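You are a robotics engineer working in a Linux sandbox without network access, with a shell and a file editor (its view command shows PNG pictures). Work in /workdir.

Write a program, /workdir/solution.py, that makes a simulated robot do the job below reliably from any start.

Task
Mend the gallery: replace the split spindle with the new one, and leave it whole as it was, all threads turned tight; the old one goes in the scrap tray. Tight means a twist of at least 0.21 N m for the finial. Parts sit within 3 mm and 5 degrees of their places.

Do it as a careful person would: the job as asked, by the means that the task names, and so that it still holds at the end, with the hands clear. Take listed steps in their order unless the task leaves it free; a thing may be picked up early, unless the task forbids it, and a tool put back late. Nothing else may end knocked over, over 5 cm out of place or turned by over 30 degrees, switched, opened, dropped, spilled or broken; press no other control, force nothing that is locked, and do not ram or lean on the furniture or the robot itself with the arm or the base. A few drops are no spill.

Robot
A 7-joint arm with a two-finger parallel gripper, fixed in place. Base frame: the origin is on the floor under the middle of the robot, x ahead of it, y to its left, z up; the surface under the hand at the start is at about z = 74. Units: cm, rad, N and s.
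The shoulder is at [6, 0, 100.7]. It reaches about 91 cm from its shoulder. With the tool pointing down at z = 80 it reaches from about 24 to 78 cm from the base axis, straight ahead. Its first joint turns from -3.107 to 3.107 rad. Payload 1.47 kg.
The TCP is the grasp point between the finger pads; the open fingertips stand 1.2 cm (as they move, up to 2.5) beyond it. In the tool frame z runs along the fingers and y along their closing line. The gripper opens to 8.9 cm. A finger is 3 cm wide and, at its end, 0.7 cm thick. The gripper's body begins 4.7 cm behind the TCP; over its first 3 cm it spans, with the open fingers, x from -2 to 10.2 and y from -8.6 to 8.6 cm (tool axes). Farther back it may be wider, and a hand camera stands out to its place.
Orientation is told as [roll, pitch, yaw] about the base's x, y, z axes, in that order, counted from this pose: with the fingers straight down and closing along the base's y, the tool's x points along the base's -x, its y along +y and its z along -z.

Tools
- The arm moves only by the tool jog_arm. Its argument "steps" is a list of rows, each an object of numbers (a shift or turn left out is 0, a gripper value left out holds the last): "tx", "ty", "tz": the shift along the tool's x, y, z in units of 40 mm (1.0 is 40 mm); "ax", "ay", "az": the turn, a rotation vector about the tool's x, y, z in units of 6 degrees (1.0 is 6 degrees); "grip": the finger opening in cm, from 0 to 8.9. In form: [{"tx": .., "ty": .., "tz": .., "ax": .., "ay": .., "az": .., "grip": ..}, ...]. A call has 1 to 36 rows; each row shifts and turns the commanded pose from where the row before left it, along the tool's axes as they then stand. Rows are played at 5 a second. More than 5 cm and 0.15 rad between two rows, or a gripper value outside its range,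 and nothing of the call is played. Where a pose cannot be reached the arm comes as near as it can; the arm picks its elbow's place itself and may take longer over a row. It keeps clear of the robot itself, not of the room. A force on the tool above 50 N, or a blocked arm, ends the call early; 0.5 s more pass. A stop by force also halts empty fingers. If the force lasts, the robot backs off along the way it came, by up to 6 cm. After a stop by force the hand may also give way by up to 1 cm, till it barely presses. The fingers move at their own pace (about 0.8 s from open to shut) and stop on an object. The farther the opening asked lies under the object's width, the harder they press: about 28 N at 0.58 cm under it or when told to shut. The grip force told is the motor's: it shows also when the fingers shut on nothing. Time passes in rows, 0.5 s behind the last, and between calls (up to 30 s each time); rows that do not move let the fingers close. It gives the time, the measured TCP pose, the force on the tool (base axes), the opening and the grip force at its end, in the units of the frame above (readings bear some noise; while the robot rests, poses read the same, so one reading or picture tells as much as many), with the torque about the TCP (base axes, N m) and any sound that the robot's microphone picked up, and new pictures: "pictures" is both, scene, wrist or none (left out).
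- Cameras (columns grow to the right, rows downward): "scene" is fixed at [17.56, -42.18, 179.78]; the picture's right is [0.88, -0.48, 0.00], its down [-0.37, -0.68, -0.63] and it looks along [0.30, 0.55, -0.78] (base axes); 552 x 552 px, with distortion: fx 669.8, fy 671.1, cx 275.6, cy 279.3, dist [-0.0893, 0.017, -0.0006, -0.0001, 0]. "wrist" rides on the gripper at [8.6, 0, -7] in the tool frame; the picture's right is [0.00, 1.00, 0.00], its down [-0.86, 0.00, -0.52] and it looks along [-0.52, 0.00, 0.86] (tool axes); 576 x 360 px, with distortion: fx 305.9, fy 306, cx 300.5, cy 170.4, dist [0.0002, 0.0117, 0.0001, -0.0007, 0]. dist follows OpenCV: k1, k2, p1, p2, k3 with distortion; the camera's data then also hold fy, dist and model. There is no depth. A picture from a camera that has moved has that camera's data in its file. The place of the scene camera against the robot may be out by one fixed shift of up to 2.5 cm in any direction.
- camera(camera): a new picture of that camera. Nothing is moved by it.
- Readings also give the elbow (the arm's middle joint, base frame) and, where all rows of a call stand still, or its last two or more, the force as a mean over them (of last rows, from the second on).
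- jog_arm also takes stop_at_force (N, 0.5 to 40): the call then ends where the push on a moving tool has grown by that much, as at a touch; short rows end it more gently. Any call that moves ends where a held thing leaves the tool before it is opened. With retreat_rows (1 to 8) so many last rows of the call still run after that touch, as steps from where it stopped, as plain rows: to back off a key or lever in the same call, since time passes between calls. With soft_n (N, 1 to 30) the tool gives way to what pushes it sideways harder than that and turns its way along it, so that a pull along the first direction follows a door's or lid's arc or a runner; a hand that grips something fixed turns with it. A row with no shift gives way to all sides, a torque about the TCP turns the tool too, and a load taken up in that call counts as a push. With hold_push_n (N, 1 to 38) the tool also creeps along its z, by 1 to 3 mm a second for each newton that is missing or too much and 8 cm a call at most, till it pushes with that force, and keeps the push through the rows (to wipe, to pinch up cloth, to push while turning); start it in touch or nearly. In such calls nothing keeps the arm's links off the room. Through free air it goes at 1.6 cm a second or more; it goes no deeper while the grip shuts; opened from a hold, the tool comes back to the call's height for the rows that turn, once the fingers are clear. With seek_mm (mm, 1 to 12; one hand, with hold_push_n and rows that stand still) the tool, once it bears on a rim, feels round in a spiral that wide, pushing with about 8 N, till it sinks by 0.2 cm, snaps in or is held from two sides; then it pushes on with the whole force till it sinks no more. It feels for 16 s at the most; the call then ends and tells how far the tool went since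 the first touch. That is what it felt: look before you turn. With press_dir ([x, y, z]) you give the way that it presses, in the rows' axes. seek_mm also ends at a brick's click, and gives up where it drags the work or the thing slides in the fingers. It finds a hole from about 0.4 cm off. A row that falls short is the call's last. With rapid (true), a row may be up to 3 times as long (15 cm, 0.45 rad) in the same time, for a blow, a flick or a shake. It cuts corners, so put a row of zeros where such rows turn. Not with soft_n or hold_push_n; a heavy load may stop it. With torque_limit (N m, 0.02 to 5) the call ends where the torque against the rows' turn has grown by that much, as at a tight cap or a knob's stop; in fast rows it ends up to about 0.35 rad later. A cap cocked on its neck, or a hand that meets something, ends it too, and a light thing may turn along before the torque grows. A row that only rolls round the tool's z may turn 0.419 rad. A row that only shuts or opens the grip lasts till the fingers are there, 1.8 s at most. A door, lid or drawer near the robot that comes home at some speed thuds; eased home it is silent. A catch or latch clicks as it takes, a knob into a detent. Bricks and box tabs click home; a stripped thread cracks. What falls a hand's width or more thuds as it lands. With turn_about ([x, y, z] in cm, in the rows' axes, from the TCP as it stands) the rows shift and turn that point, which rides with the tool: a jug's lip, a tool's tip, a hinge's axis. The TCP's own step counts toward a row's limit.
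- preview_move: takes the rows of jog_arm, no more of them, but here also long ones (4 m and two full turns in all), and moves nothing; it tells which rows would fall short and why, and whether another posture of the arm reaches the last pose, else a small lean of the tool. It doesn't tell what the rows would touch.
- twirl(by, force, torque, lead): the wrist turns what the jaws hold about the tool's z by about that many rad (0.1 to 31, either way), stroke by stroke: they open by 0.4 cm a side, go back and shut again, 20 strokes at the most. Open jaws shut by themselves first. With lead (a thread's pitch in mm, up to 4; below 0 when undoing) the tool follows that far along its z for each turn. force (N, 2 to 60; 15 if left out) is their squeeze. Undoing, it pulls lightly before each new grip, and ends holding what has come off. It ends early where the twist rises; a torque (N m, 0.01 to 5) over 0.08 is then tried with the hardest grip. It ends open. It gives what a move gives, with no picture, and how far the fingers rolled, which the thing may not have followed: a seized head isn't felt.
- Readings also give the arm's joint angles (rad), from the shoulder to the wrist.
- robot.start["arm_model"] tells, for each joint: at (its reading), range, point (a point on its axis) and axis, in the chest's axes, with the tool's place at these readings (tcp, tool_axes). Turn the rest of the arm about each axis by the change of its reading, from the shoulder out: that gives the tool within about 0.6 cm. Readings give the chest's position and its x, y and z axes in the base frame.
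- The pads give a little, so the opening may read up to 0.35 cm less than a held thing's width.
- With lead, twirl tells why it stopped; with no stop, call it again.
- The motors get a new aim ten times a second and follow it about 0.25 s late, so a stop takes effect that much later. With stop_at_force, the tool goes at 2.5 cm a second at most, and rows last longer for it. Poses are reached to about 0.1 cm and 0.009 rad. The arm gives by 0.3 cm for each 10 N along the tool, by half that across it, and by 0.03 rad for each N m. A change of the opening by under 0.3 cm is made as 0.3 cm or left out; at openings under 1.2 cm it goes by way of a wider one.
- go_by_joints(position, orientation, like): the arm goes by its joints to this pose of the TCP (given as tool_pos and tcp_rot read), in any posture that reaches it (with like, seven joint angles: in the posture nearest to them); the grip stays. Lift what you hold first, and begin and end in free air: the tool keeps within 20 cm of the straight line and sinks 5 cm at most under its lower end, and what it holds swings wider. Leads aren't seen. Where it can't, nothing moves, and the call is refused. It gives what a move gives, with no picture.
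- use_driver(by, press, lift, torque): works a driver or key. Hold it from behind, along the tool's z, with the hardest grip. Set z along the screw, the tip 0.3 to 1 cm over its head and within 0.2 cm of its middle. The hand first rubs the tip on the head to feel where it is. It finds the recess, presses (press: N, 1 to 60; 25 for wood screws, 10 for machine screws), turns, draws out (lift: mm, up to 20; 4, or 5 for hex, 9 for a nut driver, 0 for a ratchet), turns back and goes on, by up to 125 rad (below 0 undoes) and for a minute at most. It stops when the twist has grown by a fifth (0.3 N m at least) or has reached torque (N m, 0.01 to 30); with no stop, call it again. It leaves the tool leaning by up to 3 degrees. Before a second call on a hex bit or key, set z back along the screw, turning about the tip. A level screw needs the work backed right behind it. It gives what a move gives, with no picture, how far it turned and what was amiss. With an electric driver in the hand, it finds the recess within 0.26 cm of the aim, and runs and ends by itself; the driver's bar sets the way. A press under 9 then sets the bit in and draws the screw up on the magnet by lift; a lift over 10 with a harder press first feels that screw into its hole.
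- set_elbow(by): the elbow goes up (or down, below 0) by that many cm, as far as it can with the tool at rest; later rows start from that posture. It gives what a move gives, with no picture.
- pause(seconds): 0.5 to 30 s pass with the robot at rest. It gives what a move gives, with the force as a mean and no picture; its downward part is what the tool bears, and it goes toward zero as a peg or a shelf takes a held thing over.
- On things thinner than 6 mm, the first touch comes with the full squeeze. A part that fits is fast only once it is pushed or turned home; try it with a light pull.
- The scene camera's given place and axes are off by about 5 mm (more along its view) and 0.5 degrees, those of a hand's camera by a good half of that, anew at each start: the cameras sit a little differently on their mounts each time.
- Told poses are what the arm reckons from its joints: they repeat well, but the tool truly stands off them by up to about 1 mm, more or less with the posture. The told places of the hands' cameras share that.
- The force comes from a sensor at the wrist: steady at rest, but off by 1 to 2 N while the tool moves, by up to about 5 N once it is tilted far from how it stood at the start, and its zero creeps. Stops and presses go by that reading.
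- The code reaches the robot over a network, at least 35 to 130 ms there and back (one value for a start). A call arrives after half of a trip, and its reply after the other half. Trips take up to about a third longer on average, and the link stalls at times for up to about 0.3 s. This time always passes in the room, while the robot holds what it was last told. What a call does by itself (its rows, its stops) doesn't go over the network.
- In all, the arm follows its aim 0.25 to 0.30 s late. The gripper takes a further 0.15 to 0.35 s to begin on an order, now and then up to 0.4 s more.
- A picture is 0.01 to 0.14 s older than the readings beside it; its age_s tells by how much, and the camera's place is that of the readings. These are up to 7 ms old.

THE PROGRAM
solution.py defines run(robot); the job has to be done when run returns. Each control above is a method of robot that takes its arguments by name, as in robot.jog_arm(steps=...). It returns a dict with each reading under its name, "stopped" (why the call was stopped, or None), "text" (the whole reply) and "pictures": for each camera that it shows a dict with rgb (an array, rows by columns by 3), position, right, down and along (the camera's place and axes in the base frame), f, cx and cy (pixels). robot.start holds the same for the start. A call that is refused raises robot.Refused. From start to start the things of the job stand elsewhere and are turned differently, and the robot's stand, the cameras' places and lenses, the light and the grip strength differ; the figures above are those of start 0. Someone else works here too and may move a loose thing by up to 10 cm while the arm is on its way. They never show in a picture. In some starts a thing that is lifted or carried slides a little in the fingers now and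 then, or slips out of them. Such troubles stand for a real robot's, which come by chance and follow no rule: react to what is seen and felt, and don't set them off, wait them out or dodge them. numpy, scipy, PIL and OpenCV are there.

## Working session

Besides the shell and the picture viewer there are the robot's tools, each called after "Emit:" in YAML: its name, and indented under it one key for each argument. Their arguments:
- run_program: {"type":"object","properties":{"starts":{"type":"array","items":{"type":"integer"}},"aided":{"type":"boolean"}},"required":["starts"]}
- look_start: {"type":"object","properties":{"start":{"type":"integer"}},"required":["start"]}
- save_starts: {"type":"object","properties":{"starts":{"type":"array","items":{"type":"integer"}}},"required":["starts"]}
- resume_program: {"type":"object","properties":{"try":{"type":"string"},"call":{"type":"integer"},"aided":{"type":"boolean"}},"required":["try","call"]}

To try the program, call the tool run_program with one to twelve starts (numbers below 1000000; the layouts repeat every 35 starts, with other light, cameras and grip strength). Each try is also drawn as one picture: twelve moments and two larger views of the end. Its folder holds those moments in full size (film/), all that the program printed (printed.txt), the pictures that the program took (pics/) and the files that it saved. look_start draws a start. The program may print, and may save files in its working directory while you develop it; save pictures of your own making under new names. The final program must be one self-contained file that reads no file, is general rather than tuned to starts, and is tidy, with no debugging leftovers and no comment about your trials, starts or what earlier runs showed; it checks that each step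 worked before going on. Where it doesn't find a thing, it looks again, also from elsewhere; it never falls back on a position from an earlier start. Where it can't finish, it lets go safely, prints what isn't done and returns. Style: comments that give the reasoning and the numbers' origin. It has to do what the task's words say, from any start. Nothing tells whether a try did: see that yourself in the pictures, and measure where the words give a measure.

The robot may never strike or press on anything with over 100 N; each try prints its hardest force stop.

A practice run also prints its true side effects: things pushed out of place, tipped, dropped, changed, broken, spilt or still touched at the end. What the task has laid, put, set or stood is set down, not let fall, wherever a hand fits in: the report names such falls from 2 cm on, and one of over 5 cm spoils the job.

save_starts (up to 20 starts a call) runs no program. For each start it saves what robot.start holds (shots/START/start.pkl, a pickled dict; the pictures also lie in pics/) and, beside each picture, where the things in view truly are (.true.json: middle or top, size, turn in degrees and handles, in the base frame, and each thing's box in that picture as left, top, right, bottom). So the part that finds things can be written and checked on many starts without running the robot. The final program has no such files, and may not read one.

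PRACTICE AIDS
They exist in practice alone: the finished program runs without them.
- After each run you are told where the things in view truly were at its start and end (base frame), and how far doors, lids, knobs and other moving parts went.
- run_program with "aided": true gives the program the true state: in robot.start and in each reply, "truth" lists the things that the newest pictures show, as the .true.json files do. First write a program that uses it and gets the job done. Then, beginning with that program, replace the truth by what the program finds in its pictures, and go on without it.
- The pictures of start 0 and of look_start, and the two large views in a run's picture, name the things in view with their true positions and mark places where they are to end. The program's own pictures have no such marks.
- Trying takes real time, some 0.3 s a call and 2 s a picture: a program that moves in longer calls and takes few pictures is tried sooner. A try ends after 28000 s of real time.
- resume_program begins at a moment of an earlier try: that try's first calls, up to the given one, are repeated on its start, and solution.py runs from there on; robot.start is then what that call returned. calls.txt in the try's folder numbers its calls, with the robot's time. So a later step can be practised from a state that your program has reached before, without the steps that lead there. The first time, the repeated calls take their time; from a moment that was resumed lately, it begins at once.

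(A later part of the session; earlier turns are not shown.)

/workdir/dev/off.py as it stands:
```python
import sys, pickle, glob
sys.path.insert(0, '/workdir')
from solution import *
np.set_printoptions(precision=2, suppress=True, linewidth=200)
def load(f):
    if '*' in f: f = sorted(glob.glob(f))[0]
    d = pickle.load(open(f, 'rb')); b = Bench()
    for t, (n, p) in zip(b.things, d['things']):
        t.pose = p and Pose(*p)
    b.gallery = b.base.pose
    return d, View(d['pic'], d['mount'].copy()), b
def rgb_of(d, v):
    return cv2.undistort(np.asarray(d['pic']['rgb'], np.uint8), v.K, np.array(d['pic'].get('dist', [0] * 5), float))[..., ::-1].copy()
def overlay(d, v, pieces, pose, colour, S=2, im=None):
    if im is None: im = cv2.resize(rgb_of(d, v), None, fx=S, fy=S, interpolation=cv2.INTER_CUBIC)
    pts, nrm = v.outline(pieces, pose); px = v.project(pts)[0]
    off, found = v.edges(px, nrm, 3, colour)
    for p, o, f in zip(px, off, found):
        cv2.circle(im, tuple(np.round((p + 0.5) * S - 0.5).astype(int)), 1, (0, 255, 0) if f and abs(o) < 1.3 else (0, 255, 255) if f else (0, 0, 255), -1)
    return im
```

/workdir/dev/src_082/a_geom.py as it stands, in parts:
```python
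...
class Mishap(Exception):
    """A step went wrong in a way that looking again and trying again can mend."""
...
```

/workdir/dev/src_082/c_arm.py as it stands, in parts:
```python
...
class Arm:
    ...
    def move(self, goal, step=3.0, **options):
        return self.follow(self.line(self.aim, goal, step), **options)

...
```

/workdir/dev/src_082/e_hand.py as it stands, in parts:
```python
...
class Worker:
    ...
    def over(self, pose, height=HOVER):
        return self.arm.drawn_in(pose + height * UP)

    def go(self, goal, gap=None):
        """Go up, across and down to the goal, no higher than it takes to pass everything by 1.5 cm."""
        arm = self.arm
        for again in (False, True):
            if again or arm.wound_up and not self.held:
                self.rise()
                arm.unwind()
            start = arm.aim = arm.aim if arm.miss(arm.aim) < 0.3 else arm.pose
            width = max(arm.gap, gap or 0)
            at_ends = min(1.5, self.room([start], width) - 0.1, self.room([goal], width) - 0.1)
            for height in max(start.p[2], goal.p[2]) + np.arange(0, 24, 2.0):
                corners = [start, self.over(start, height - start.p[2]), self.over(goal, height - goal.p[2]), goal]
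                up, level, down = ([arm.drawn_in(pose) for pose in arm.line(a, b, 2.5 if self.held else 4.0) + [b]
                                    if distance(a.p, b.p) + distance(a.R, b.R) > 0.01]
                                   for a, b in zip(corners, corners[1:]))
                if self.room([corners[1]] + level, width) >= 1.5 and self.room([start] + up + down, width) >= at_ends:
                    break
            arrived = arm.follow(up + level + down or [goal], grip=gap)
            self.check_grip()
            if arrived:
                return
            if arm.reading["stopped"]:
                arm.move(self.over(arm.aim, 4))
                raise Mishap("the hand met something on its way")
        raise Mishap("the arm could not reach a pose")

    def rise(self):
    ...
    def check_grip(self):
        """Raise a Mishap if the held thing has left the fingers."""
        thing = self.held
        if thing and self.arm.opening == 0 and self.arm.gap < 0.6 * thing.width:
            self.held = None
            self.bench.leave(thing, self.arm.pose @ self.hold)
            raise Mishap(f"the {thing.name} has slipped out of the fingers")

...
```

View /workdir/dev/m_140.png

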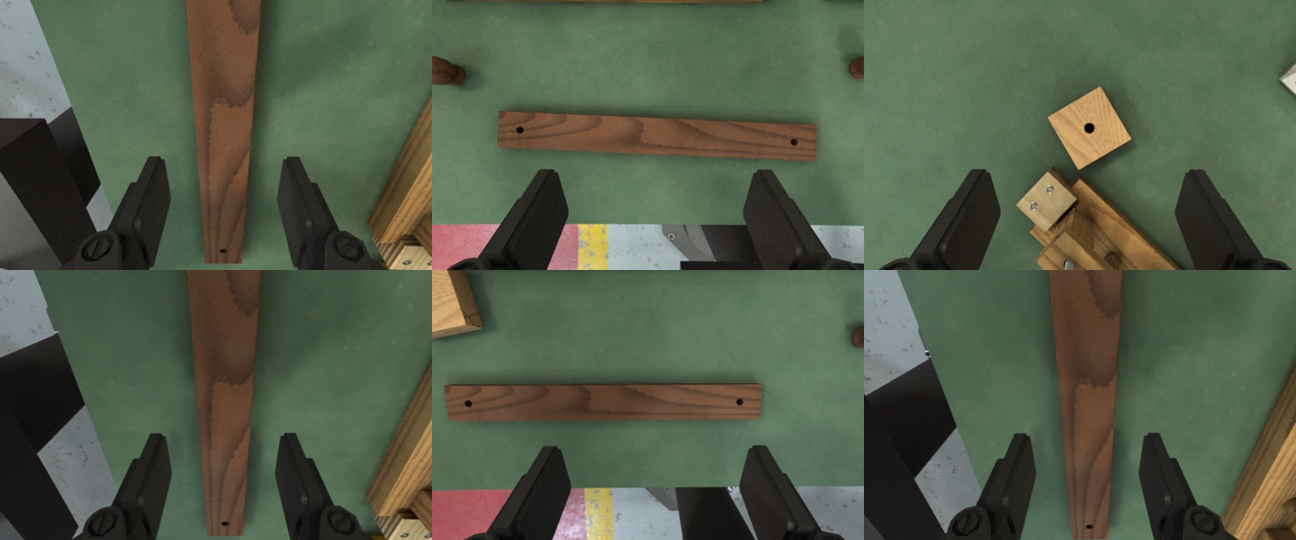

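```bash
cd /workdir; cp solution.py dev/solution_082.py; cat > solution.py <<'EOF'
def run(robot):
    s = robot.start
    print({k: s.get(k) for k in ('t', 'tool_pos', 'tcp_rot', 'ft_force', 'finger_gap', 'grip_force', 'stopped')})
    r = robot.jog_arm(steps=[{}], pictures='both')
    print(r['finger_gap'], [(t['name'], t['centre'], t['yaw'], t['tilt']) for t in r.get('truth', []) if t['name'] in ('capping', 'top rail')])
EOF
```

```text
(no output)
```

Emit:
resume_program:
  try: "083_start140"
  call: 247
  aided: true

```text
start 140: the program ran to its end; ended at 481 s after 1 calls; force stops 0; side effects: none; picture: runs/084_start140/film.png
truly, at the start (base frame, cm): spindle middle [53.0, 41.0, 78.5], turned -90.0 degrees; spindle middle [53.0, 36.0, 78.5], turned -90.0 degrees; spindle middle [53.0, 31.0, 78.5], turned -90.0 degrees; spindle middle [60.9, 51.5, 78.7], turned -111.0 degrees; spindle middle [53.0, 21.0, 78.5], turned -90.0 degrees; top rail middle [53.0, 31.0, 82.0], turned -90.0 degrees; capping middle [53.0, 31.0, 83.2], turned -90.0 degrees; finial middle [53.0, 46.0, 85.7], turned -90.0 degrees; finial middle [53.0, 16.0, 85.7], turned -90.0 degrees; split spindle middle [53.0, 26.0, 78.5], turned -90.0 degrees; scrap tray top [57.0, 1.0, 74.4], turned -90.0 degrees
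truly, at the end (base frame, cm): spindle middle [53.0, 41.0, 78.5], turned -90.0 degrees; spindle middle [53.0, 36.0, 78.5], turned -90.0 degrees; spindle middle [53.0, 31.0, 78.5], turned -90.0 degrees; spindle middle [53.0, 26.0, 78.5], turned -155.0 degrees; spindle middle [53.0, 21.0, 78.5], turned -90.0 degrees; top rail middle [53.0, 31.0, 82.0], turned -90.0 degrees; capping middle [34.2, 24.9, 74.6], turned -92.0 degrees; finial middle [42.0, 1.9, 75.9], turned -126.0 degrees; split spindle middle [55.8, 1.0, 75.3], turned -90.0 degrees; scrap tray top [57.0, 1.0, 74.4], turned -90.0 degrees; scrap tray middle [57.0, 1.0, 75.7], turned -90.0 degrees; spindle block middle [60.9, 51.5, 75.2], turned -106.0 degrees
{'t': 480.7, 'tool_pos': [38.32, 26.0, 90.11], 'tcp_rot': [-0.005, 0.004, -1.578], 'ft_force': [0.1, -0.2, 0.2], 'finger_gap': 2.61, 'grip_force': 1.6, 'stopped': 'stopped in row 8: the held thing left the tool; the commanded pose is now the measured one'}
0.0 [('top rail', [53.0, 31.0, 82.0], -90.0, 0), ('capping', [34.2, 24.9, 74.6], -92.0, 0)]
```

Emit:
resume_program:
  try: "083_start139"
  call: 260
  aided: true

```text
start 139: the program ran to its end; ended at 520 s after 1 calls; force stops 0; side effects: gallery capping is still touched; picture: runs/085_start139/film.png
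truly, at the start (base frame, cm): spindle middle [58.0, 31.0, 78.5], turned -90.0 degrees; spindle middle [58.0, 26.0, 78.5], turned -90.0 degrees; spindle middle [58.0, 21.0, 78.5], turned -90.0 degrees; spindle middle [50.5, 37.4, 78.7], turned -84.0 degrees; spindle middle [58.0, 11.0, 78.5], turned -90.0 degrees; top rail middle [58.0, 21.0, 82.0], turned -90.0 degrees; capping middle [58.0, 21.0, 83.2], turned -90.0 degrees; finial middle [58.0, 36.0, 85.7], turned -90.0 degrees; finial middle [58.0, 6.0, 85.7], turned -90.0 degrees; split spindle middle [58.0, 16.0, 78.5], turned -90.0 degrees; scrap tray top [62.0, -9.0, 74.4], turned -90.0 degrees; scrap tray middle [62.0, -9.0, 75.7], turned -90.0 degrees
truly, at the end (base frame, cm): spindle middle [58.0, 31.0, 78.5], turned -90.0 degrees; spindle middle [58.0, 26.0, 78.5], turned -90.0 degrees; spindle middle [58.0, 21.0, 78.5], turned -90.0 degrees; spindle middle [58.0, 16.0, 78.5], turned -124.0 degrees; spindle middle [58.0, 11.0, 78.5], turned -90.0 degrees; top rail middle [58.0, 20.9, 82.0], turned -90.0 degrees; capping middle [58.1, 26.6, 84.8], turned -90.0 degrees; finial middle [42.9, 46.0, 75.9], turned -84.0 degrees; finial middle [46.9, -8.0, 75.9], turned -117.0 degrees; split spindle middle [60.4, -8.9, 75.3], turned -90.0 degrees; scrap tray top [62.0, -9.0, 74.4], turned -90.0 degrees; spindle block middle [50.5, 37.4, 75.2], turned -79.0 degrees; leaflet middle [83.8, 33.2, 87.3], turned -81.0 degrees; scrap tray middle [62.0, -9.0, 75.7], turned -90.0 degrees
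{'t': 519.0, 'tool_pos': [58.12, 20.97, 86.36], 'tcp_rot': [0.0, 0.009, -1.572], 'ft_force': [-2.3, -2.2, 10.6], 'finger_gap': 4.0, 'grip_force': 26.9, 'stopped': None}
4.0 [('top rail', [58.0, 20.9, 82.0], -90.0, 0), ('capping', [58.1, 26.6, 84.8], -90.0, 5)]
```

```bash
cd /workdir; cp dev/solution_082.py solution.py; md5sum solution.py
```

```text
b84a11948ee79a8a153231981f1b10d5  solution.py
```

```bash
cd /workdir/dev; python3 - <<'EOF'
p = 'src/e_hand.py'; s = open(p).read()
old = '''                arm.move(self.over(arm.aim, 4))
                raise Mishap("the hand met something on its way")
'''
new = '''                arm.move(self.over(arm.aim, 4))
                self.check_grip()   # a slip stops the arm too, before the fingers have had time to shut
                raise Mishap("the hand met something on its way")
'''
assert old in s
open(p, 'w').write(s.replace(old, new))
EOF
./build.sh; rm -rf src_086; cp -r src src_086; cp /workdir/solution.py solution_086.py; md5sum /workdir/solution.py; awk 'length > 120' /workdir/solution.py | wc -l; diff solution_082.py solution_086.py
```

```text
1464 /workdir/solution.py
db4473ca4027ef308ddba46e2c53002c  /workdir/solution.py
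0
717a718
>                 self.check_grip()   # a slip stops the arm too, before the fingers have had time to shut
```

Emit:
run_program:
  starts: [147,148,149,150,151,152,153,154,155,156,157,158]
  aided: false

```text
start 147: the program ran to its end; ended at 1056 s after 533 calls; force stops 0; side effects: none; picture: runs/086_start147/film.png
truly, at the start (base frame, cm): spindle middle [73.5, -1.4, 78.5], turned -135.0 degrees; spindle middle [70.0, -4.9, 78.5], turned -135.0 degrees; spindle middle [66.5, -8.5, 78.5], turned -135.0 degrees; spindle middle [86.0, 15.0, 78.7], turned -105.0 degrees; spindle middle [59.4, -15.6, 78.5], turned -135.0 degrees; top rail middle [66.5, -8.5, 82.0], turned -135.0 degrees; capping middle [66.5, -8.5, 83.2], turned -135.0 degrees; finial middle [77.1, 2.1, 85.7], turned -135.0 degrees; finial middle [55.9, -19.1, 85.7], turned -135.0 degrees; split spindle middle [62.9, -12.0, 78.5], turned -135.0 degrees; scrap tray top [48.1, -32.5, 74.4], turned -135.0 degrees; scrap tray middle [48.1, -32.5, 75.7], turned -135.0 degrees
truly, at the end (base frame, cm): spindle middle [73.5, -1.4, 78.5], turned -135.0 degrees; spindle middle [70.0, -4.9, 78.5], turned -135.0 degrees; spindle middle [66.5, -8.5, 78.5], turned -135.0 degrees; spindle middle [63.0, -12.0, 78.5], turned -160.0 degrees; spindle middle [59.4, -15.6, 78.5], turned -135.0 degrees; top rail middle [66.5, -8.5, 82.0], turned -135.0 degrees; capping middle [66.5, -8.5, 83.2], turned -135.0 degrees; finial middle [77.1, 2.1, 85.7], turned -12.0 degrees; finial middle [55.9, -19.1, 85.7], turned -28.0 degrees; split spindle middle [46.9, -31.2, 75.3], turned -135.0 degrees; scrap tray top [48.1, -32.6, 74.4], turned -135.0 degrees; spindle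 block middle [86.0, 15.0, 75.2], turned -100.0 degrees; scrap tray middle [48.1, -32.6, 75.7], turned -135.0 degrees

start 148: the program ran to its end; ended at 804 s after 434 calls; force stops 0; side effects: none; picture: runs/086_start148/film.png
truly, at the start (base frame, cm): spindle middle [58.0, 41.0, 78.5], turned -90.0 degrees; spindle middle [58.0, 36.0, 78.5], turned -90.0 degrees; spindle middle [58.0, 31.0, 78.5], turned -90.0 degrees; spindle middle [53.8, 58.3, 78.7], turned -71.0 degrees; spindle middle [58.0, 21.0, 78.5], turned -90.0 degrees; top rail middle [58.0, 31.0, 82.0], turned -90.0 degrees; capping middle [58.0, 31.0, 83.2], turned -90.0 degrees; finial middle [58.0, 46.0, 85.7], turned -90.0 degrees; finial middle [58.0, 16.0, 85.7], turned -90.0 degrees; split spindle middle [58.0, 26.0, 78.5], turned -90.0 degrees; scrap tray top [62.0, 1.0, 74.4], turned -90.0 degrees
truly, at the end (base frame, cm): spindle middle [58.0, 41.0, 78.5], turned -90.0 degrees; spindle middle [58.0, 36.0, 78.5], turned -90.0 degrees; spindle middle [58.0, 31.0, 78.5], turned -90.0 degrees; spindle middle [58.0, 26.0, 78.5], turned -122.0 degrees; spindle middle [58.0, 21.0, 78.5], turned -90.0 degrees; capping middle [58.0, 31.1, 83.2], turned -90.0 degrees; finial middle [58.0, 46.0, 85.7], turned 26.0 degrees; finial middle [58.0, 16.0, 85.7], turned 28.0 degrees; split spindle middle [60.5, 1.0, 75.3], turned -90.0 degrees; scrap tray top [62.1, 1.0, 74.4], turned -90.0 degrees; spindle block middle [53.8, 58.3, 75.2], turned -66.0 degrees; scrap tray middle [62.1, 1.0, 75.7], turned -90.0 degrees

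start 149: the program ran to its end; ended at 827 s after 426 calls; force stops 0; side effects: none; picture: runs/086_start149/film.png
truly, at the start (base frame, cm): spindle middle [58.0, 41.0, 78.5], turned -90.0 degrees; spindle middle [58.0, 36.0, 78.5], turned -90.0 degrees; spindle middle [58.0, 31.0, 78.5], turned -90.0 degrees; spindle middle [69.1, 51.5, 78.7], turned -96.0 degrees; spindle middle [58.0, 21.0, 78.5], turned -90.0 degrees; top rail middle [58.0, 31.0, 82.0], turned -90.0 degrees; capping middle [58.0, 31.0, 83.2], turned -90.0 degrees; finial middle [58.0, 46.0, 85.7], turned -90.0 degrees; finial middle [58.0, 16.0, 85.7], turned -90.0 degrees; split spindle middle [58.0, 26.0, 78.5], turned -90.0 degrees; scrap tray top [62.0, 1.0, 74.4], turned -90.0 degrees; scrap tray middle [62.0, 1.0, 75.7], turned -90.0 degrees
truly, at the end (base frame, cm): spindle middle [58.0, 41.0, 78.5], turned -90.0 degrees; spindle middle [58.0, 36.0, 78.5], turned -90.0 degrees; spindle middle [58.0, 31.0, 78.5], turned -90.0 degrees; spindle middle [58.0, 26.0, 78.5], turned -135.0 degrees; spindle middle [58.0, 21.0, 78.5], turned -90.0 degrees; capping middle [58.0, 30.9, 83.2], turned -90.0 degrees; finial middle [58.0, 46.0, 85.7], turned 35.0 degrees; finial middle [58.0, 16.0, 85.7], turned 37.0 degrees; split spindle middle [60.6, 1.0, 75.3], turned -90.0 degrees; scrap tray top [62.0, 1.0, 74.4], turned -90.0 degrees; spindle block middle [69.1, 51.5, 75.2], turned -91.0 degrees; scrap tray middle [62.0, 1.0, 75.7], turned -90.0 degrees; leaflet middle [84.5, 38.2, 87.3], turned -92.0 degrees

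start 150: the program ran to its end; ended at 840 s after 452 calls; force stops 0; side effects: none; picture: runs/086_start150/film.png
truly, at the start (base frame, cm): spindle middle [59.4, -15.5, 78.5], turned -135.0 degrees; spindle middle [55.9, -19.1, 78.5], turned -135.0 degrees; spindle middle [52.3, -22.6, 78.5], turned -135.0 degrees; spindle middle [63.5, 3.9, 78.7], turned -170.0 degrees; spindle middle [45.3, -29.7, 78.5], turned -135.0 degrees; top rail middle [52.3, -22.6, 82.0], turned -135.0 degrees; capping middle [52.3, -22.6, 83.2], turned -135.0 degrees; finial middle [62.9, -12.0, 85.7], turned -135.0 degrees; finial middle [41.7, -33.2, 85.7], turned -135.0 degrees; split spindle middle [48.8, -26.2, 78.5], turned -135.0 degrees; scrap tray top [34.0, -46.7, 74.4], turned -135.0 degrees; spindle block middle [63.5, 3.9, 75.2], turned -165.0 degrees
truly, at the end (base frame, cm): spindle middle [59.4, -15.6, 78.5], turned -135.0 degrees; spindle middle [55.9, -19.1, 78.5], turned -135.0 degrees; spindle middle [52.3, -22.6, 78.5], turned -135.0 degrees; spindle middle [48.8, -26.2, 78.5], turned 140.0 degrees; spindle middle [45.3, -29.7, 78.5], turned -135.0 degrees; capping middle [52.4, -22.7, 83.2], turned -135.0 degrees; finial middle [62.9, -12.0, 85.7], turned -18.0 degrees; finial middle [41.7, -33.2, 85.7], turned -29.0 degrees; split spindle middle [32.8, -45.3, 75.3], turned -135.0 degrees; scrap tray top [34.0, -46.7, 74.4], turned -135.0 degrees; spindle block middle [63.5, 3.9, 75.2], turned -165.0 degrees; scrap tray middle [34.0, -46.7, 75.7], turned -135.0 degrees; leaflet middle [77.9, -37.6, 87.3], turned -144.0 degrees

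start 151: the program ran to its end; ended at 828 s after 448 calls; force stops 0; side effects: none; picture: runs/086_start151/film.png
truly, at the start (base frame, cm): spindle middle [48.0, 46.0, 78.5], turned -90.0 degrees; spindle middle [48.0, 41.0, 78.5], turned -90.0 degrees; spindle middle [48.0, 36.0, 78.5], turned -90.0 degrees; spindle middle [57.6, 64.0, 78.7], turned -96.0 degrees; spindle middle [48.0, 26.0, 78.5], turned -90.0 degrees; top rail middle [48.0, 36.0, 82.0], turned -90.0 degrees; capping middle [48.0, 36.0, 83.2], turned -90.0 degrees; finial middle [48.0, 51.0, 85.7], turned -90.0 degrees; finial middle [48.0, 21.0, 85.7], turned -90.0 degrees; split spindle middle [48.0, 31.0, 78.5], turned -90.0 degrees; scrap tray top [52.0, 6.0, 74.4], turned -90.0 degrees; scrap tray middle [52.0, 6.0, 75.7], turned -90.0 degrees
truly, at the end (base frame, cm): spindle middle [48.0, 46.0, 78.5], turned -90.0 degrees; spindle middle [48.0, 41.0, 78.5], turned -90.0 degrees; spindle middle [48.0, 36.0, 78.5], turned -90.0 degrees; spindle middle [48.0, 31.0, 78.5], turned -148.0 degrees; spindle middle [48.0, 26.0, 78.5], turned -90.0 degrees; top rail middle [48.1, 36.0, 82.0], turned -90.0 degrees; capping middle [48.1, 36.0, 83.2], turned -90.0 degrees; finial middle [48.0, 51.0, 85.7], turned 28.0 degrees; finial middle [48.0, 21.0, 85.7], turned 32.0 degrees; split spindle middle [51.0, 6.0, 75.3], turned -90.0 degrees; scrap tray top [52.1, 6.0, 74.4], turned -90.0 degrees; scrap tray middle [52.1, 6.0, 75.7], turned -90.0 degrees; spindle block middle [57.6, 64.0, 75.2], turned -91.0 degrees

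start 152: the program ran to its end; ended at 898 s after 489 calls; force stops 0; side effects: none; picture: runs/086_start152/film.png
truly, at the start (base frame, cm): spindle middle [63.0, 31.0, 78.5], turned -90.0 degrees; spindle middle [63.0, 26.0, 78.5], turned -90.0 degrees; spindle middle [63.0, 21.0, 78.5], turned -90.0 degrees; spindle middle [61.7, 52.0, 78.7], turned -96.0 degrees; spindle middle [63.0, 11.0, 78.5], turned -90.0 degrees; top rail middle [63.0, 21.0, 82.0], turned -90.0 degrees; capping middle [63.0, 21.0, 83.2], turned -90.0 degrees; finial middle [63.0, 36.0, 85.7], turned -90.0 degrees; finial middle [63.0, 6.0, 85.7], turned -90.0 degrees; split spindle middle [63.0, 16.0, 78.5], turned -90.0 degrees; scrap tray top [67.0, -9.0, 74.4], turned -90.0 degrees
truly, at the end (base frame, cm): spindle middle [63.0, 31.0, 78.5], turned -90.0 degrees; spindle middle [63.0, 26.0, 78.5], turned -90.0 degrees; spindle middle [63.0, 21.0, 78.5], turned -90.0 degrees; spindle middle [63.0, 16.0, 78.5], turned -139.0 degrees; spindle middle [63.0, 11.0, 78.5], turned -90.0 degrees; top rail middle [63.0, 20.9, 82.0], turned -90.0 degrees; capping middle [63.0, 20.9, 83.2], turned -90.0 degrees; finial middle [63.0, 36.0, 85.7], turned 27.0 degrees; finial middle [63.0, 6.0, 85.7], turned 29.0 degrees; split spindle middle [65.8, -9.0, 75.3], turned -90.0 degrees; scrap tray top [67.1, -9.0, 74.4], turned -90.0 degrees; spindle block middle [61.7, 52.0, 75.2], turned -91.0 degrees; scrap tray middle [67.1, -9.0, 75.7], turned -90.0 degrees
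Mishap: the top rail has slipped out of the fingers.
Mishap: the top rail has slipped out of the fingers.
Mishap: the capping has slipped out of the fingers.

start 153: the program ran to its end; ended at 1075 s after 531 calls; force stops 0; side effects: none; picture: runs/086_start153/film.png
truly, at the start (base frame, cm): spindle middle [58.0, 46.0, 78.5], turned -90.0 degrees; spindle middle [58.0, 41.0, 78.5], turned -90.0 degrees; spindle middle [58.0, 36.0, 78.5], turned -90.0 degrees; spindle middle [46.8, 50.7, 78.7], turned -111.0 degrees; spindle middle [58.0, 26.0, 78.5], turned -90.0 degrees; top rail middle [58.0, 36.0, 82.0], turned -90.0 degrees; capping middle [58.0, 36.0, 83.2], turned -90.0 degrees; finial middle [58.0, 51.0, 85.7], turned -90.0 degrees; finial middle [58.0, 21.0, 85.7], turned -90.0 degrees; split spindle middle [58.0, 31.0, 78.5], turned -90.0 degrees; scrap tray top [62.0, 6.0, 74.4], turned -90.0 degrees
truly, at the end (base frame, cm): spindle middle [58.0, 46.0, 78.5], turned -90.0 degrees; spindle middle [58.0, 41.0, 78.5], turned -90.0 degrees; spindle middle [58.0, 36.0, 78.5], turned -90.0 degrees; spindle middle [58.0, 31.0, 78.5], turned -162.0 degrees; spindle middle [58.0, 26.0, 78.5], turned -90.0 degrees; top rail middle [58.1, 36.1, 82.0], turned -90.0 degrees; capping middle [58.1, 36.0, 83.2], turned -90.0 degrees; finial middle [58.0, 51.0, 85.7], turned 8.0 degrees; finial middle [58.0, 21.0, 85.7], turned 26.0 degrees; split spindle middle [60.5, 6.0, 75.3], turned -90.0 degrees; scrap tray top [62.0, 6.0, 74.4], turned -90.0 degrees; spindle block middle [46.8, 50.7, 75.2], turned -106.0 degrees; scrap tray middle [62.0, 6.0, 75.7], turned -90.0 degrees

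start 154: the program ran to its end; ended at 1072 s after 514 calls; force stops 0; side effects: none; picture: runs/086_start154/film.png
truly, at the start (base frame, cm): spindle middle [58.0, 46.0, 78.5], turned -90.0 degrees; spindle middle [58.0, 41.0, 78.5], turned -90.0 degrees; spindle middle [58.0, 36.0, 78.5], turned -90.0 degrees; spindle middle [50.3, 56.2, 78.7], turned -68.0 degrees; spindle middle [58.0, 26.0, 78.5], turned -90.0 degrees; top rail middle [58.0, 36.0, 82.0], turned -90.0 degrees; capping middle [58.0, 36.0, 83.2], turned -90.0 degrees; finial middle [58.0, 51.0, 85.7], turned -90.0 degrees; finial middle [58.0, 21.0, 85.7], turned -90.0 degrees; split spindle middle [58.0, 31.0, 78.5], turned -90.0 degrees; scrap tray top [62.0, 6.0, 74.4], turned -90.0 degrees
truly, at the end (base frame, cm): spindle middle [58.0, 46.0, 78.5], turned -90.0 degrees; spindle middle [58.0, 41.0, 78.5], turned -90.0 degrees; spindle middle [58.0, 36.0, 78.5], turned -90.0 degrees; spindle middle [58.0, 31.0, 78.5], turned -120.0 degrees; spindle middle [58.0, 26.0, 78.5], turned -90.0 degrees; top rail middle [58.0, 36.0, 82.0], turned -90.0 degrees; capping middle [58.1, 36.0, 83.2], turned -90.0 degrees; finial middle [58.0, 51.0, 85.7], turned 27.0 degrees; finial middle [58.0, 21.0, 85.7], turned 45.0 degrees; split spindle middle [60.0, 6.6, 75.3], turned -89.0 degrees; scrap tray top [62.0, 6.0, 74.4], turned -90.0 degrees; spindle block middle [50.3, 56.2, 75.2], turned -63.0 degrees; scrap tray middle [62.0, 6.0, 75.7], turned -90.0 degrees

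start 155: the program ran to its end; ended at 873 s after 451 calls; force stops 0; side effects: none; picture: runs/086_start155/film.png
truly, at the start (base frame, cm): spindle middle [48.0, 41.0, 78.5], turned -90.0 degrees; spindle middle [48.0, 36.0, 78.5], turned -90.0 degrees; spindle middle [48.0, 31.0, 78.5], turned -90.0 degrees; spindle middle [46.9, 60.2, 78.7], turned -75.0 degrees; spindle middle [48.0, 21.0, 78.5], turned -90.0 degrees; top rail middle [48.0, 31.0, 82.0], turned -90.0 degrees; capping middle [48.0, 31.0, 83.2], turned -90.0 degrees; finial middle [48.0, 46.0, 85.7], turned -90.0 degrees; finial middle [48.0, 16.0, 85.7], turned -90.0 degrees; split spindle middle [48.0, 26.0, 78.5], turned -90.0 degrees; scrap tray top [52.0, 1.0, 74.4], turned -90.0 degrees
truly, at the end (base frame, cm): spindle middle [48.0, 41.0, 78.5], turned -90.0 degrees; spindle middle [48.0, 36.0, 78.5], turned -90.0 degrees; spindle middle [48.0, 31.0, 78.5], turned -90.0 degrees; spindle middle [48.0, 26.0, 78.5], turned -131.0 degrees; spindle middle [48.0, 21.0, 78.5], turned -90.0 degrees; top rail middle [48.1, 30.9, 82.0], turned -90.0 degrees; capping middle [48.1, 30.9, 83.2], turned -90.0 degrees; finial middle [48.0, 46.0, 85.7], turned 25.0 degrees; finial middle [48.0, 16.0, 85.7], turned 25.0 degrees; split spindle middle [50.8, 1.0, 75.3], turned -90.0 degrees; scrap tray top [52.0, 1.0, 74.4], turned -90.0 degrees; spindle block middle [46.9, 60.2, 75.2], turned -70.0 degrees; scrap tray middle [52.0, 1.0, 75.7], turned -90.0 degrees

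start 156: the program ran to its end; ended at 849 s after 450 calls; force stops 0; side effects: none; picture: runs/086_start156/film.png
truly, at the start (base frame, cm): spindle middle [48.0, 41.0, 78.5], turned -90.0 degrees; spindle middle [48.0, 36.0, 78.5], turned -90.0 degrees; spindle middle [48.0, 31.0, 78.5], turned -90.0 degrees; spindle middle [52.9, 56.7, 78.7], turned -94.0 degrees; spindle middle [48.0, 21.0, 78.5], turned -90.0 degrees; top rail middle [48.0, 31.0, 82.0], turned -90.0 degrees; capping middle [48.0, 31.0, 83.2], turned -90.0 degrees; finial middle [48.0, 46.0, 85.7], turned -90.0 degrees; finial middle [48.0, 16.0, 85.7], turned -90.0 degrees; split spindle middle [48.0, 26.0, 78.5], turned -90.0 degrees; scrap tray top [52.0, 1.0, 74.4], turned -90.0 degrees
truly, at the end (base frame, cm): spindle middle [48.0, 41.0, 78.5], turned -90.0 degrees; spindle middle [48.0, 36.0, 78.5], turned -90.0 degrees; spindle middle [48.0, 31.0, 78.5], turned -90.0 degrees; spindle middle [48.0, 26.0, 78.5], turned -144.0 degrees; spindle middle [48.0, 21.0, 78.5], turned -90.0 degrees; top rail middle [48.1, 31.1, 82.0], turned -90.0 degrees; capping middle [48.1, 31.0, 83.2], turned -90.0 degrees; finial middle [48.0, 46.0, 85.7], turned 24.0 degrees; finial middle [48.0, 16.0, 85.7], turned 24.0 degrees; split spindle middle [51.0, 0.8, 75.3], turned -88.0 degrees; scrap tray top [52.0, 1.0, 74.4], turned -90.0 degrees; spindle block middle [52.9, 56.7, 75.2], turned -89.0 degrees; scrap tray middle [52.0, 1.0, 75.7], turned -90.0 degrees; leaflet middle [75.6, 25.0, 87.3], turned -98.0 degrees

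start 157: the program ran to its end; ended at 587 s after 337 calls; force stops 0; side effects: none; picture: runs/086_start157/film.png
truly, at the start (base frame, cm): spindle middle [48.0, 31.0, 78.5], turned -90.0 degrees; spindle middle [48.0, 26.0, 78.5], turned -90.0 degrees; spindle middle [48.0, 21.0, 78.5], turned -90.0 degrees; spindle middle [39.8, 51.4, 78.7], turned -108.0 degrees; spindle middle [48.0, 11.0, 78.5], turned -90.0 degrees; top rail middle [48.0, 21.0, 82.0], turned -90.0 degrees; capping middle [48.0, 21.0, 83.2], turned -90.0 degrees; finial middle [48.0, 36.0, 85.7], turned -90.0 degrees; finial middle [48.0, 6.0, 85.7], turned -90.0 degrees; split spindle middle [48.0, 16.0, 78.5], turned -90.0 degrees; scrap tray top [52.0, -9.0, 74.4], turned -90.0 degrees; spindle block middle [39.8, 51.4, 75.2], turned -103.0 degrees
truly, at the end (base frame, cm): spindle middle [48.0, 31.0, 78.5], turned -90.0 degrees; spindle middle [48.0, 26.0, 78.5], turned -90.0 degrees; spindle middle [48.0, 21.0, 78.5], turned -90.0 degrees; spindle middle [48.0, 16.0, 78.5], turned -164.0 degrees; spindle middle [48.0, 11.0, 78.5], turned -90.0 degrees; top rail middle [42.1, 8.2, 74.6], turned -90.0 degrees; capping middle [30.0, 15.1, 74.6], turned -90.0 degrees; finial middle [35.9, 37.9, 75.9], turned -90.0 degrees; finial middle [36.9, -8.1, 75.9], turned -124.0 degrees; split spindle middle [50.2, -9.0, 75.3], turned -90.0 degrees; scrap tray top [52.1, -9.0, 74.4], turned -90.0 degrees; scrap tray middle [52.1, -9.0, 75.7], turned -90.0 degrees
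Mishap: the fingers met something over the top rail.
Mishap: the top rail is hemmed in.
Mishap: the top rail is hemmed in.
Mishap: the top rail is hemmed in.
Mishap: the top rail is hemmed in.
Mishap: the top rail is hemmed in.
Mishap: the top rail is hemmed in.
Not done, as the top rail is hemmed in: put on the top rail; put on the capping; screw on the first finial; screw on the second finial; see the gallery whole.

start 158: the program ran to its end; ended at 838 s after 444 calls; force stops 0; side effects: none; picture: runs/086_start158/film.png
truly, at the start (base frame, cm): spindle middle [58.0, 41.0, 78.5], turned -90.0 degrees; spindle middle [58.0, 36.0, 78.5], turned -90.0 degrees; spindle middle [58.0, 31.0, 78.5], turned -90.0 degrees; spindle middle [66.8, 53.2, 78.7], turned -68.0 degrees; spindle middle [58.0, 21.0, 78.5], turned -90.0 degrees; top rail middle [58.0, 31.0, 82.0], turned -90.0 degrees; capping middle [58.0, 31.0, 83.2], turned -90.0 degrees; finial middle [58.0, 46.0, 85.7], turned -90.0 degrees; finial middle [58.0, 16.0, 85.7], turned -90.0 degrees; split spindle middle [58.0, 26.0, 78.5], turned -90.0 degrees
truly, at the end (base frame, cm): spindle middle [58.0, 41.0, 78.5], turned -89.0 degrees; spindle middle [58.0, 36.0, 78.5], turned -91.0 degrees; spindle middle [58.0, 31.0, 78.5], turned -91.0 degrees; spindle middle [58.0, 26.0, 78.5], turned -127.0 degrees; spindle middle [58.0, 21.0, 78.5], turned -130.0 degrees; top rail middle [58.0, 31.0, 82.0], turned -90.0 degrees; capping middle [58.0, 30.9, 83.2], turned -90.0 degrees; finial middle [58.0, 46.0, 85.7], turned 24.0 degrees; finial middle [58.0, 16.0, 85.7], turned 44.0 degrees; split spindle middle [60.4, 1.0, 75.3], turned -90.0 degrees; scrap tray top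 [62.1, 1.0, 74.4], turned -90.0 degrees; spindle block middle [66.8, 53.2, 75.2], turned -63.0 degrees; scrap tray middle [62.1, 1.0, 75.7], turned -90.0 degrees
```

View /workdir/runs/086_start157/film.png

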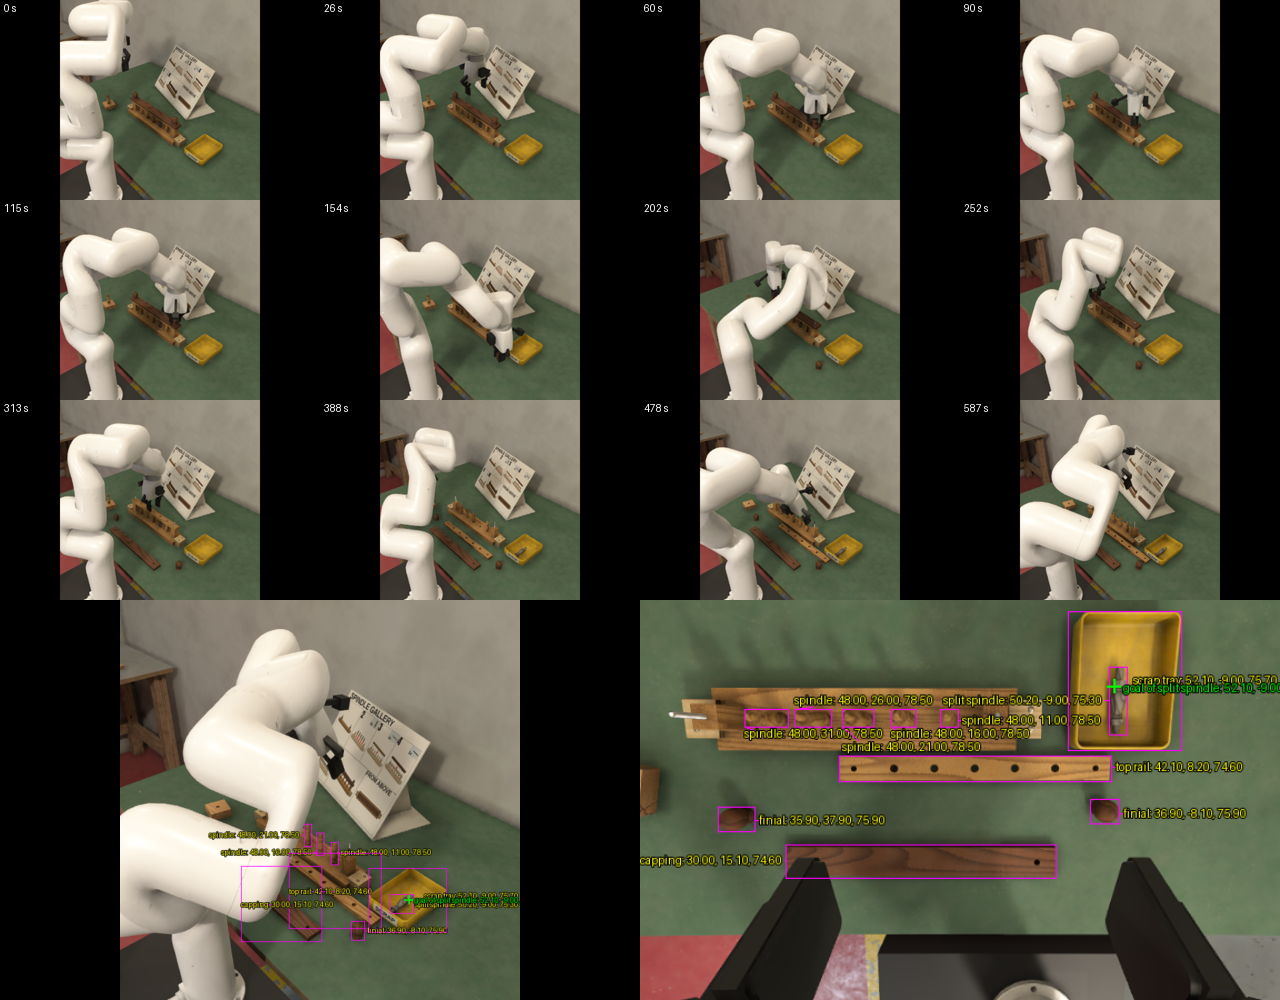

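```bash
cd /workdir/runs/086_start157; sed -n 200,245p calls.txt | tr '\n' ';'; echo; ls pics | grep png | tr '\n' ' '
```

```text
200 400.4 s jog_arm;201 405.8 s jog_arm;202 409.2 s jog_arm;203 410.0 s jog_arm;204 410.8 s jog_arm;205 412.0 s jog_arm;206 412.8 s jog_arm;207 414.0 s jog_arm;208 414.8 s jog_arm;209 422.0 s jog_arm;210 424.3 s jog_arm;211 425.7 s jog_arm;212 427.7 s jog_arm;213 429.7 s jog_arm;214 430.9 s jog_arm;215 430.9 s camera;216 435.2 s jog_arm;217 436.4 s jog_arm;218 436.4 s camera;219 437.3 s jog_arm;220 438.5 s jog_arm;221 439.3 s jog_arm;222 440.4 s jog_arm;223 441.2 s jog_arm;224 443.1 s jog_arm;225 444.2 s jog_arm;226 448.4 s jog_arm;227 449.6 s jog_arm;228 449.7 s camera;229 451.6 s jog_arm;230 452.8 s jog_arm;231 452.8 s camera;232 453.9 s jog_arm;233 455.1 s jog_arm;234 455.1 s camera;235 456.6 s jog_arm;236 457.8 s jog_arm;237 457.8 s camera;238 460.8 s jog_arm;239 462.0 s jog_arm;240 462.0 s camera;241 465.5 s jog_arm;242 466.6 s jog_arm;243 466.7 s camera;244 468.9 s jog_arm;245 470.1 s jog_arm;
000_scene.png 000_wrist.png 006_wrist.png 010_wrist.png 013_wrist.png 017_wrist.png 021_wrist.png 025_wrist.png 193_wrist.png 196_wrist.png 210_wrist.png 220_wrist.png 223_wrist.png 227_wrist.png 253_wrist.png 256_wrist.png 266_wrist.png 269_wrist.png 273_wrist.png 276_wrist.png 279_wrist.png 282_wrist.png 285_wrist.png 288_wrist.png 292_wrist.png 295_wrist.png 298_wrist.png 301_wrist.png 304_wrist.png 307_wrist.png 310_wrist.png 314_wrist.png 317_wrist.png 320_wrist.png 323_wrist.png 326_wrist.png 329_wrist.png 332_wrist.png 336_wrist.png 339_wrist.png 342_wrist.png 345_wrist.png 348_wrist.png 351_wrist.png 354_wrist.png 357_wrist.png 361_wrist.png 364_wrist.png 367_wrist.png 370_wrist.png 373_wrist.png 376_wrist.png 379_wrist.png 
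```

```bash
cd /workdir/dev; wc -l cover*.py cand*.py why.py xlib.py off.py; cat cover2.py; echo ----; sed -n 1,60p cover.py; ls /workdir/shots | wc -l
```

```text
    26 cover.py
    38 cover2.py
  1444 cand.py
  1443 cand2.py
  1443 cand3.py
    27 why.py
    49 xlib.py
    20 off.py
  4490 total
from cover import *
from multiprocessing import Pool
def first(j, thing, grasps):
    for play in (1.8, 0.9):
        for pose in grasps():
            gap = min(thing.width_for(pose) + play, OPEN)
            if j.arm.reaches(pose + 2.2 * UP) and j.fits([pose, j.over(pose)], gap, thing): return pose
def one(k):
    j = job_for(k, L[k]); b = j.bench; rng = np.random.default_rng(k); rows = []
    for kind in ('finial', 'spare'):
        if kind == 'spare':
            for t in (b.rail, b.capping, *b.finials): b.fitted.discard(t); t.pose = None
            b.spare.holder = None
        for n in range(40):
            if kind == 'finial':
                t = b.finials[n % 2]; c = b.seat(t).p + rng.normal(0, 8, 3); rest = t.rests[1]
            else:
                t = b.spare; s = rng.uniform() ** 2; c = b.block.pose.p * (1 - s) + s * (b.gallery @ (5, 0, 0)) + rng.normal(0, 4.5, 3); rest = t.rests[0]
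            old = t.pose; b.fitted.discard(t)
            t.pose = Pose(b.on_table(c), turn(UP * rng.uniform(-np.pi, np.pi))) @ rest.pose
            pts = t.pose @ np.vstack(t.pieces)
            if b.room(pts, t) > 0.0:
                if kind == 'finial': std = lambda: j.grasps_lying(t.pose @ (0, 0, BALL), t.pose.R[:, 2], (52, 46, -35, -28, 5, -5))
                else: std = lambda: j.grasps_lying(t.pose @ (0, 0, COLLAR), t.pose.R[:, 2], (-38, -32, 5, -5))
                a = first(j, t, std) is not None
                g = None if a else first(j, t, lambda: j.grasps_aslant(t))
                rows.append((kind, k, a, g is not None, float(np.hypot(*c[:2])), b.room(pts, t), b.gallery.inv() @ b.on_table(c), np.degrees(wrap(bearing(t.pose.R[:, 2]) - b.gallery.yaw)),
                             g and np.degrees(np.arcsin(abs(g.R[:, 1] @ t.pose.R[:, 2]))), g and np.degrees(hand_angles(g)[1])))
            t.pose = old
            if kind == 'finial': b.fitted.add(t)
    return rows
L = layouts()
with Pool(2) as p: rows = sum(p.map(one, sorted(L)), [])
pickle.dump(rows, open('cover.pkl', 'wb'))
for kind in ('finial', 'spare'):
    R = [r for r in rows if r[0] == kind]; bad = [r for r in R if not r[2] and not r[3]]
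    print(kind, len(R), 'square', np.mean([r[2] for r in R]).round(3), 'with aslant', np.mean([r[2] or r[3] for r in R]).round(3), 'rest: far', sum(r[4] > 90 for r in bad), 'near', sum(r[4] <= 90 for r in bad))
    for r in [r for r in bad if r[4] <= 90][:22]: print('   ', r[1], 'r', round(r[4]), 'room', round(r[5], 1), np.round(r[6][:2], 1), 'yaw', round(r[7]))
----
import sys, glob, pickle, importlib.util, collections, types
import numpy as np
spec = importlib.util.spec_from_file_location('sol', sys.argv[1] if len(sys.argv) > 1 else '/workdir/solution.py'); S = importlib.util.module_from_spec(spec); spec.loader.exec_module(S)
globals().update({k: v for k, v in vars(S).items() if not k.startswith('__')})
def layouts():
    out = {}
    for d in sorted(glob.glob('/workdir/runs/0[2-4]*_start*')):
        s = int(d.split('start')[-1])
        fs = sorted(glob.glob(d + '/v*.pkl'))
        if fs and 'survey' in fs[0] and len(fs) > 12: out[s % 35] = fs
    return out
def job_for(k, fs):
    start = pickle.load(open(f'/workdir/shots/{k}/start.pkl', 'rb'))
    j = Job(types.SimpleNamespace(start=start)); b = j.bench
    ds = [pickle.load(open(f, 'rb')) for f in fs]
    sv = [d for d in ds if 'survey' in d['tag']]; d = ds[len(sv)]
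    P = dict((n, p) for n, p in d['things'] if p)
    b.set_gallery(Pose(*P['base'])); b.tray.pose = Pose(*P['scrap tray']); b.block.pose = Pose(*P['spindle block'])
    for v in sv: b.chart(View(v['pic'], d['mount'].copy()))
    return j
if __name__ == '__main__':
    L = layouts(); print(sorted(L))
    for k in sorted(L):
        j = job_for(k, L[k]); b = j.bench
        r = lambda p: round(float(np.hypot(*p[:2])))
        print(k, 'finials', [r(f.pose.p) for f in b.finials], 'block', r(b.block.pose.p), np.round(b.gallery.inv() @ b.block.pose.p)[:2], 'card cells', int((b.to_card < 0).sum()), end=' | ')
60
```

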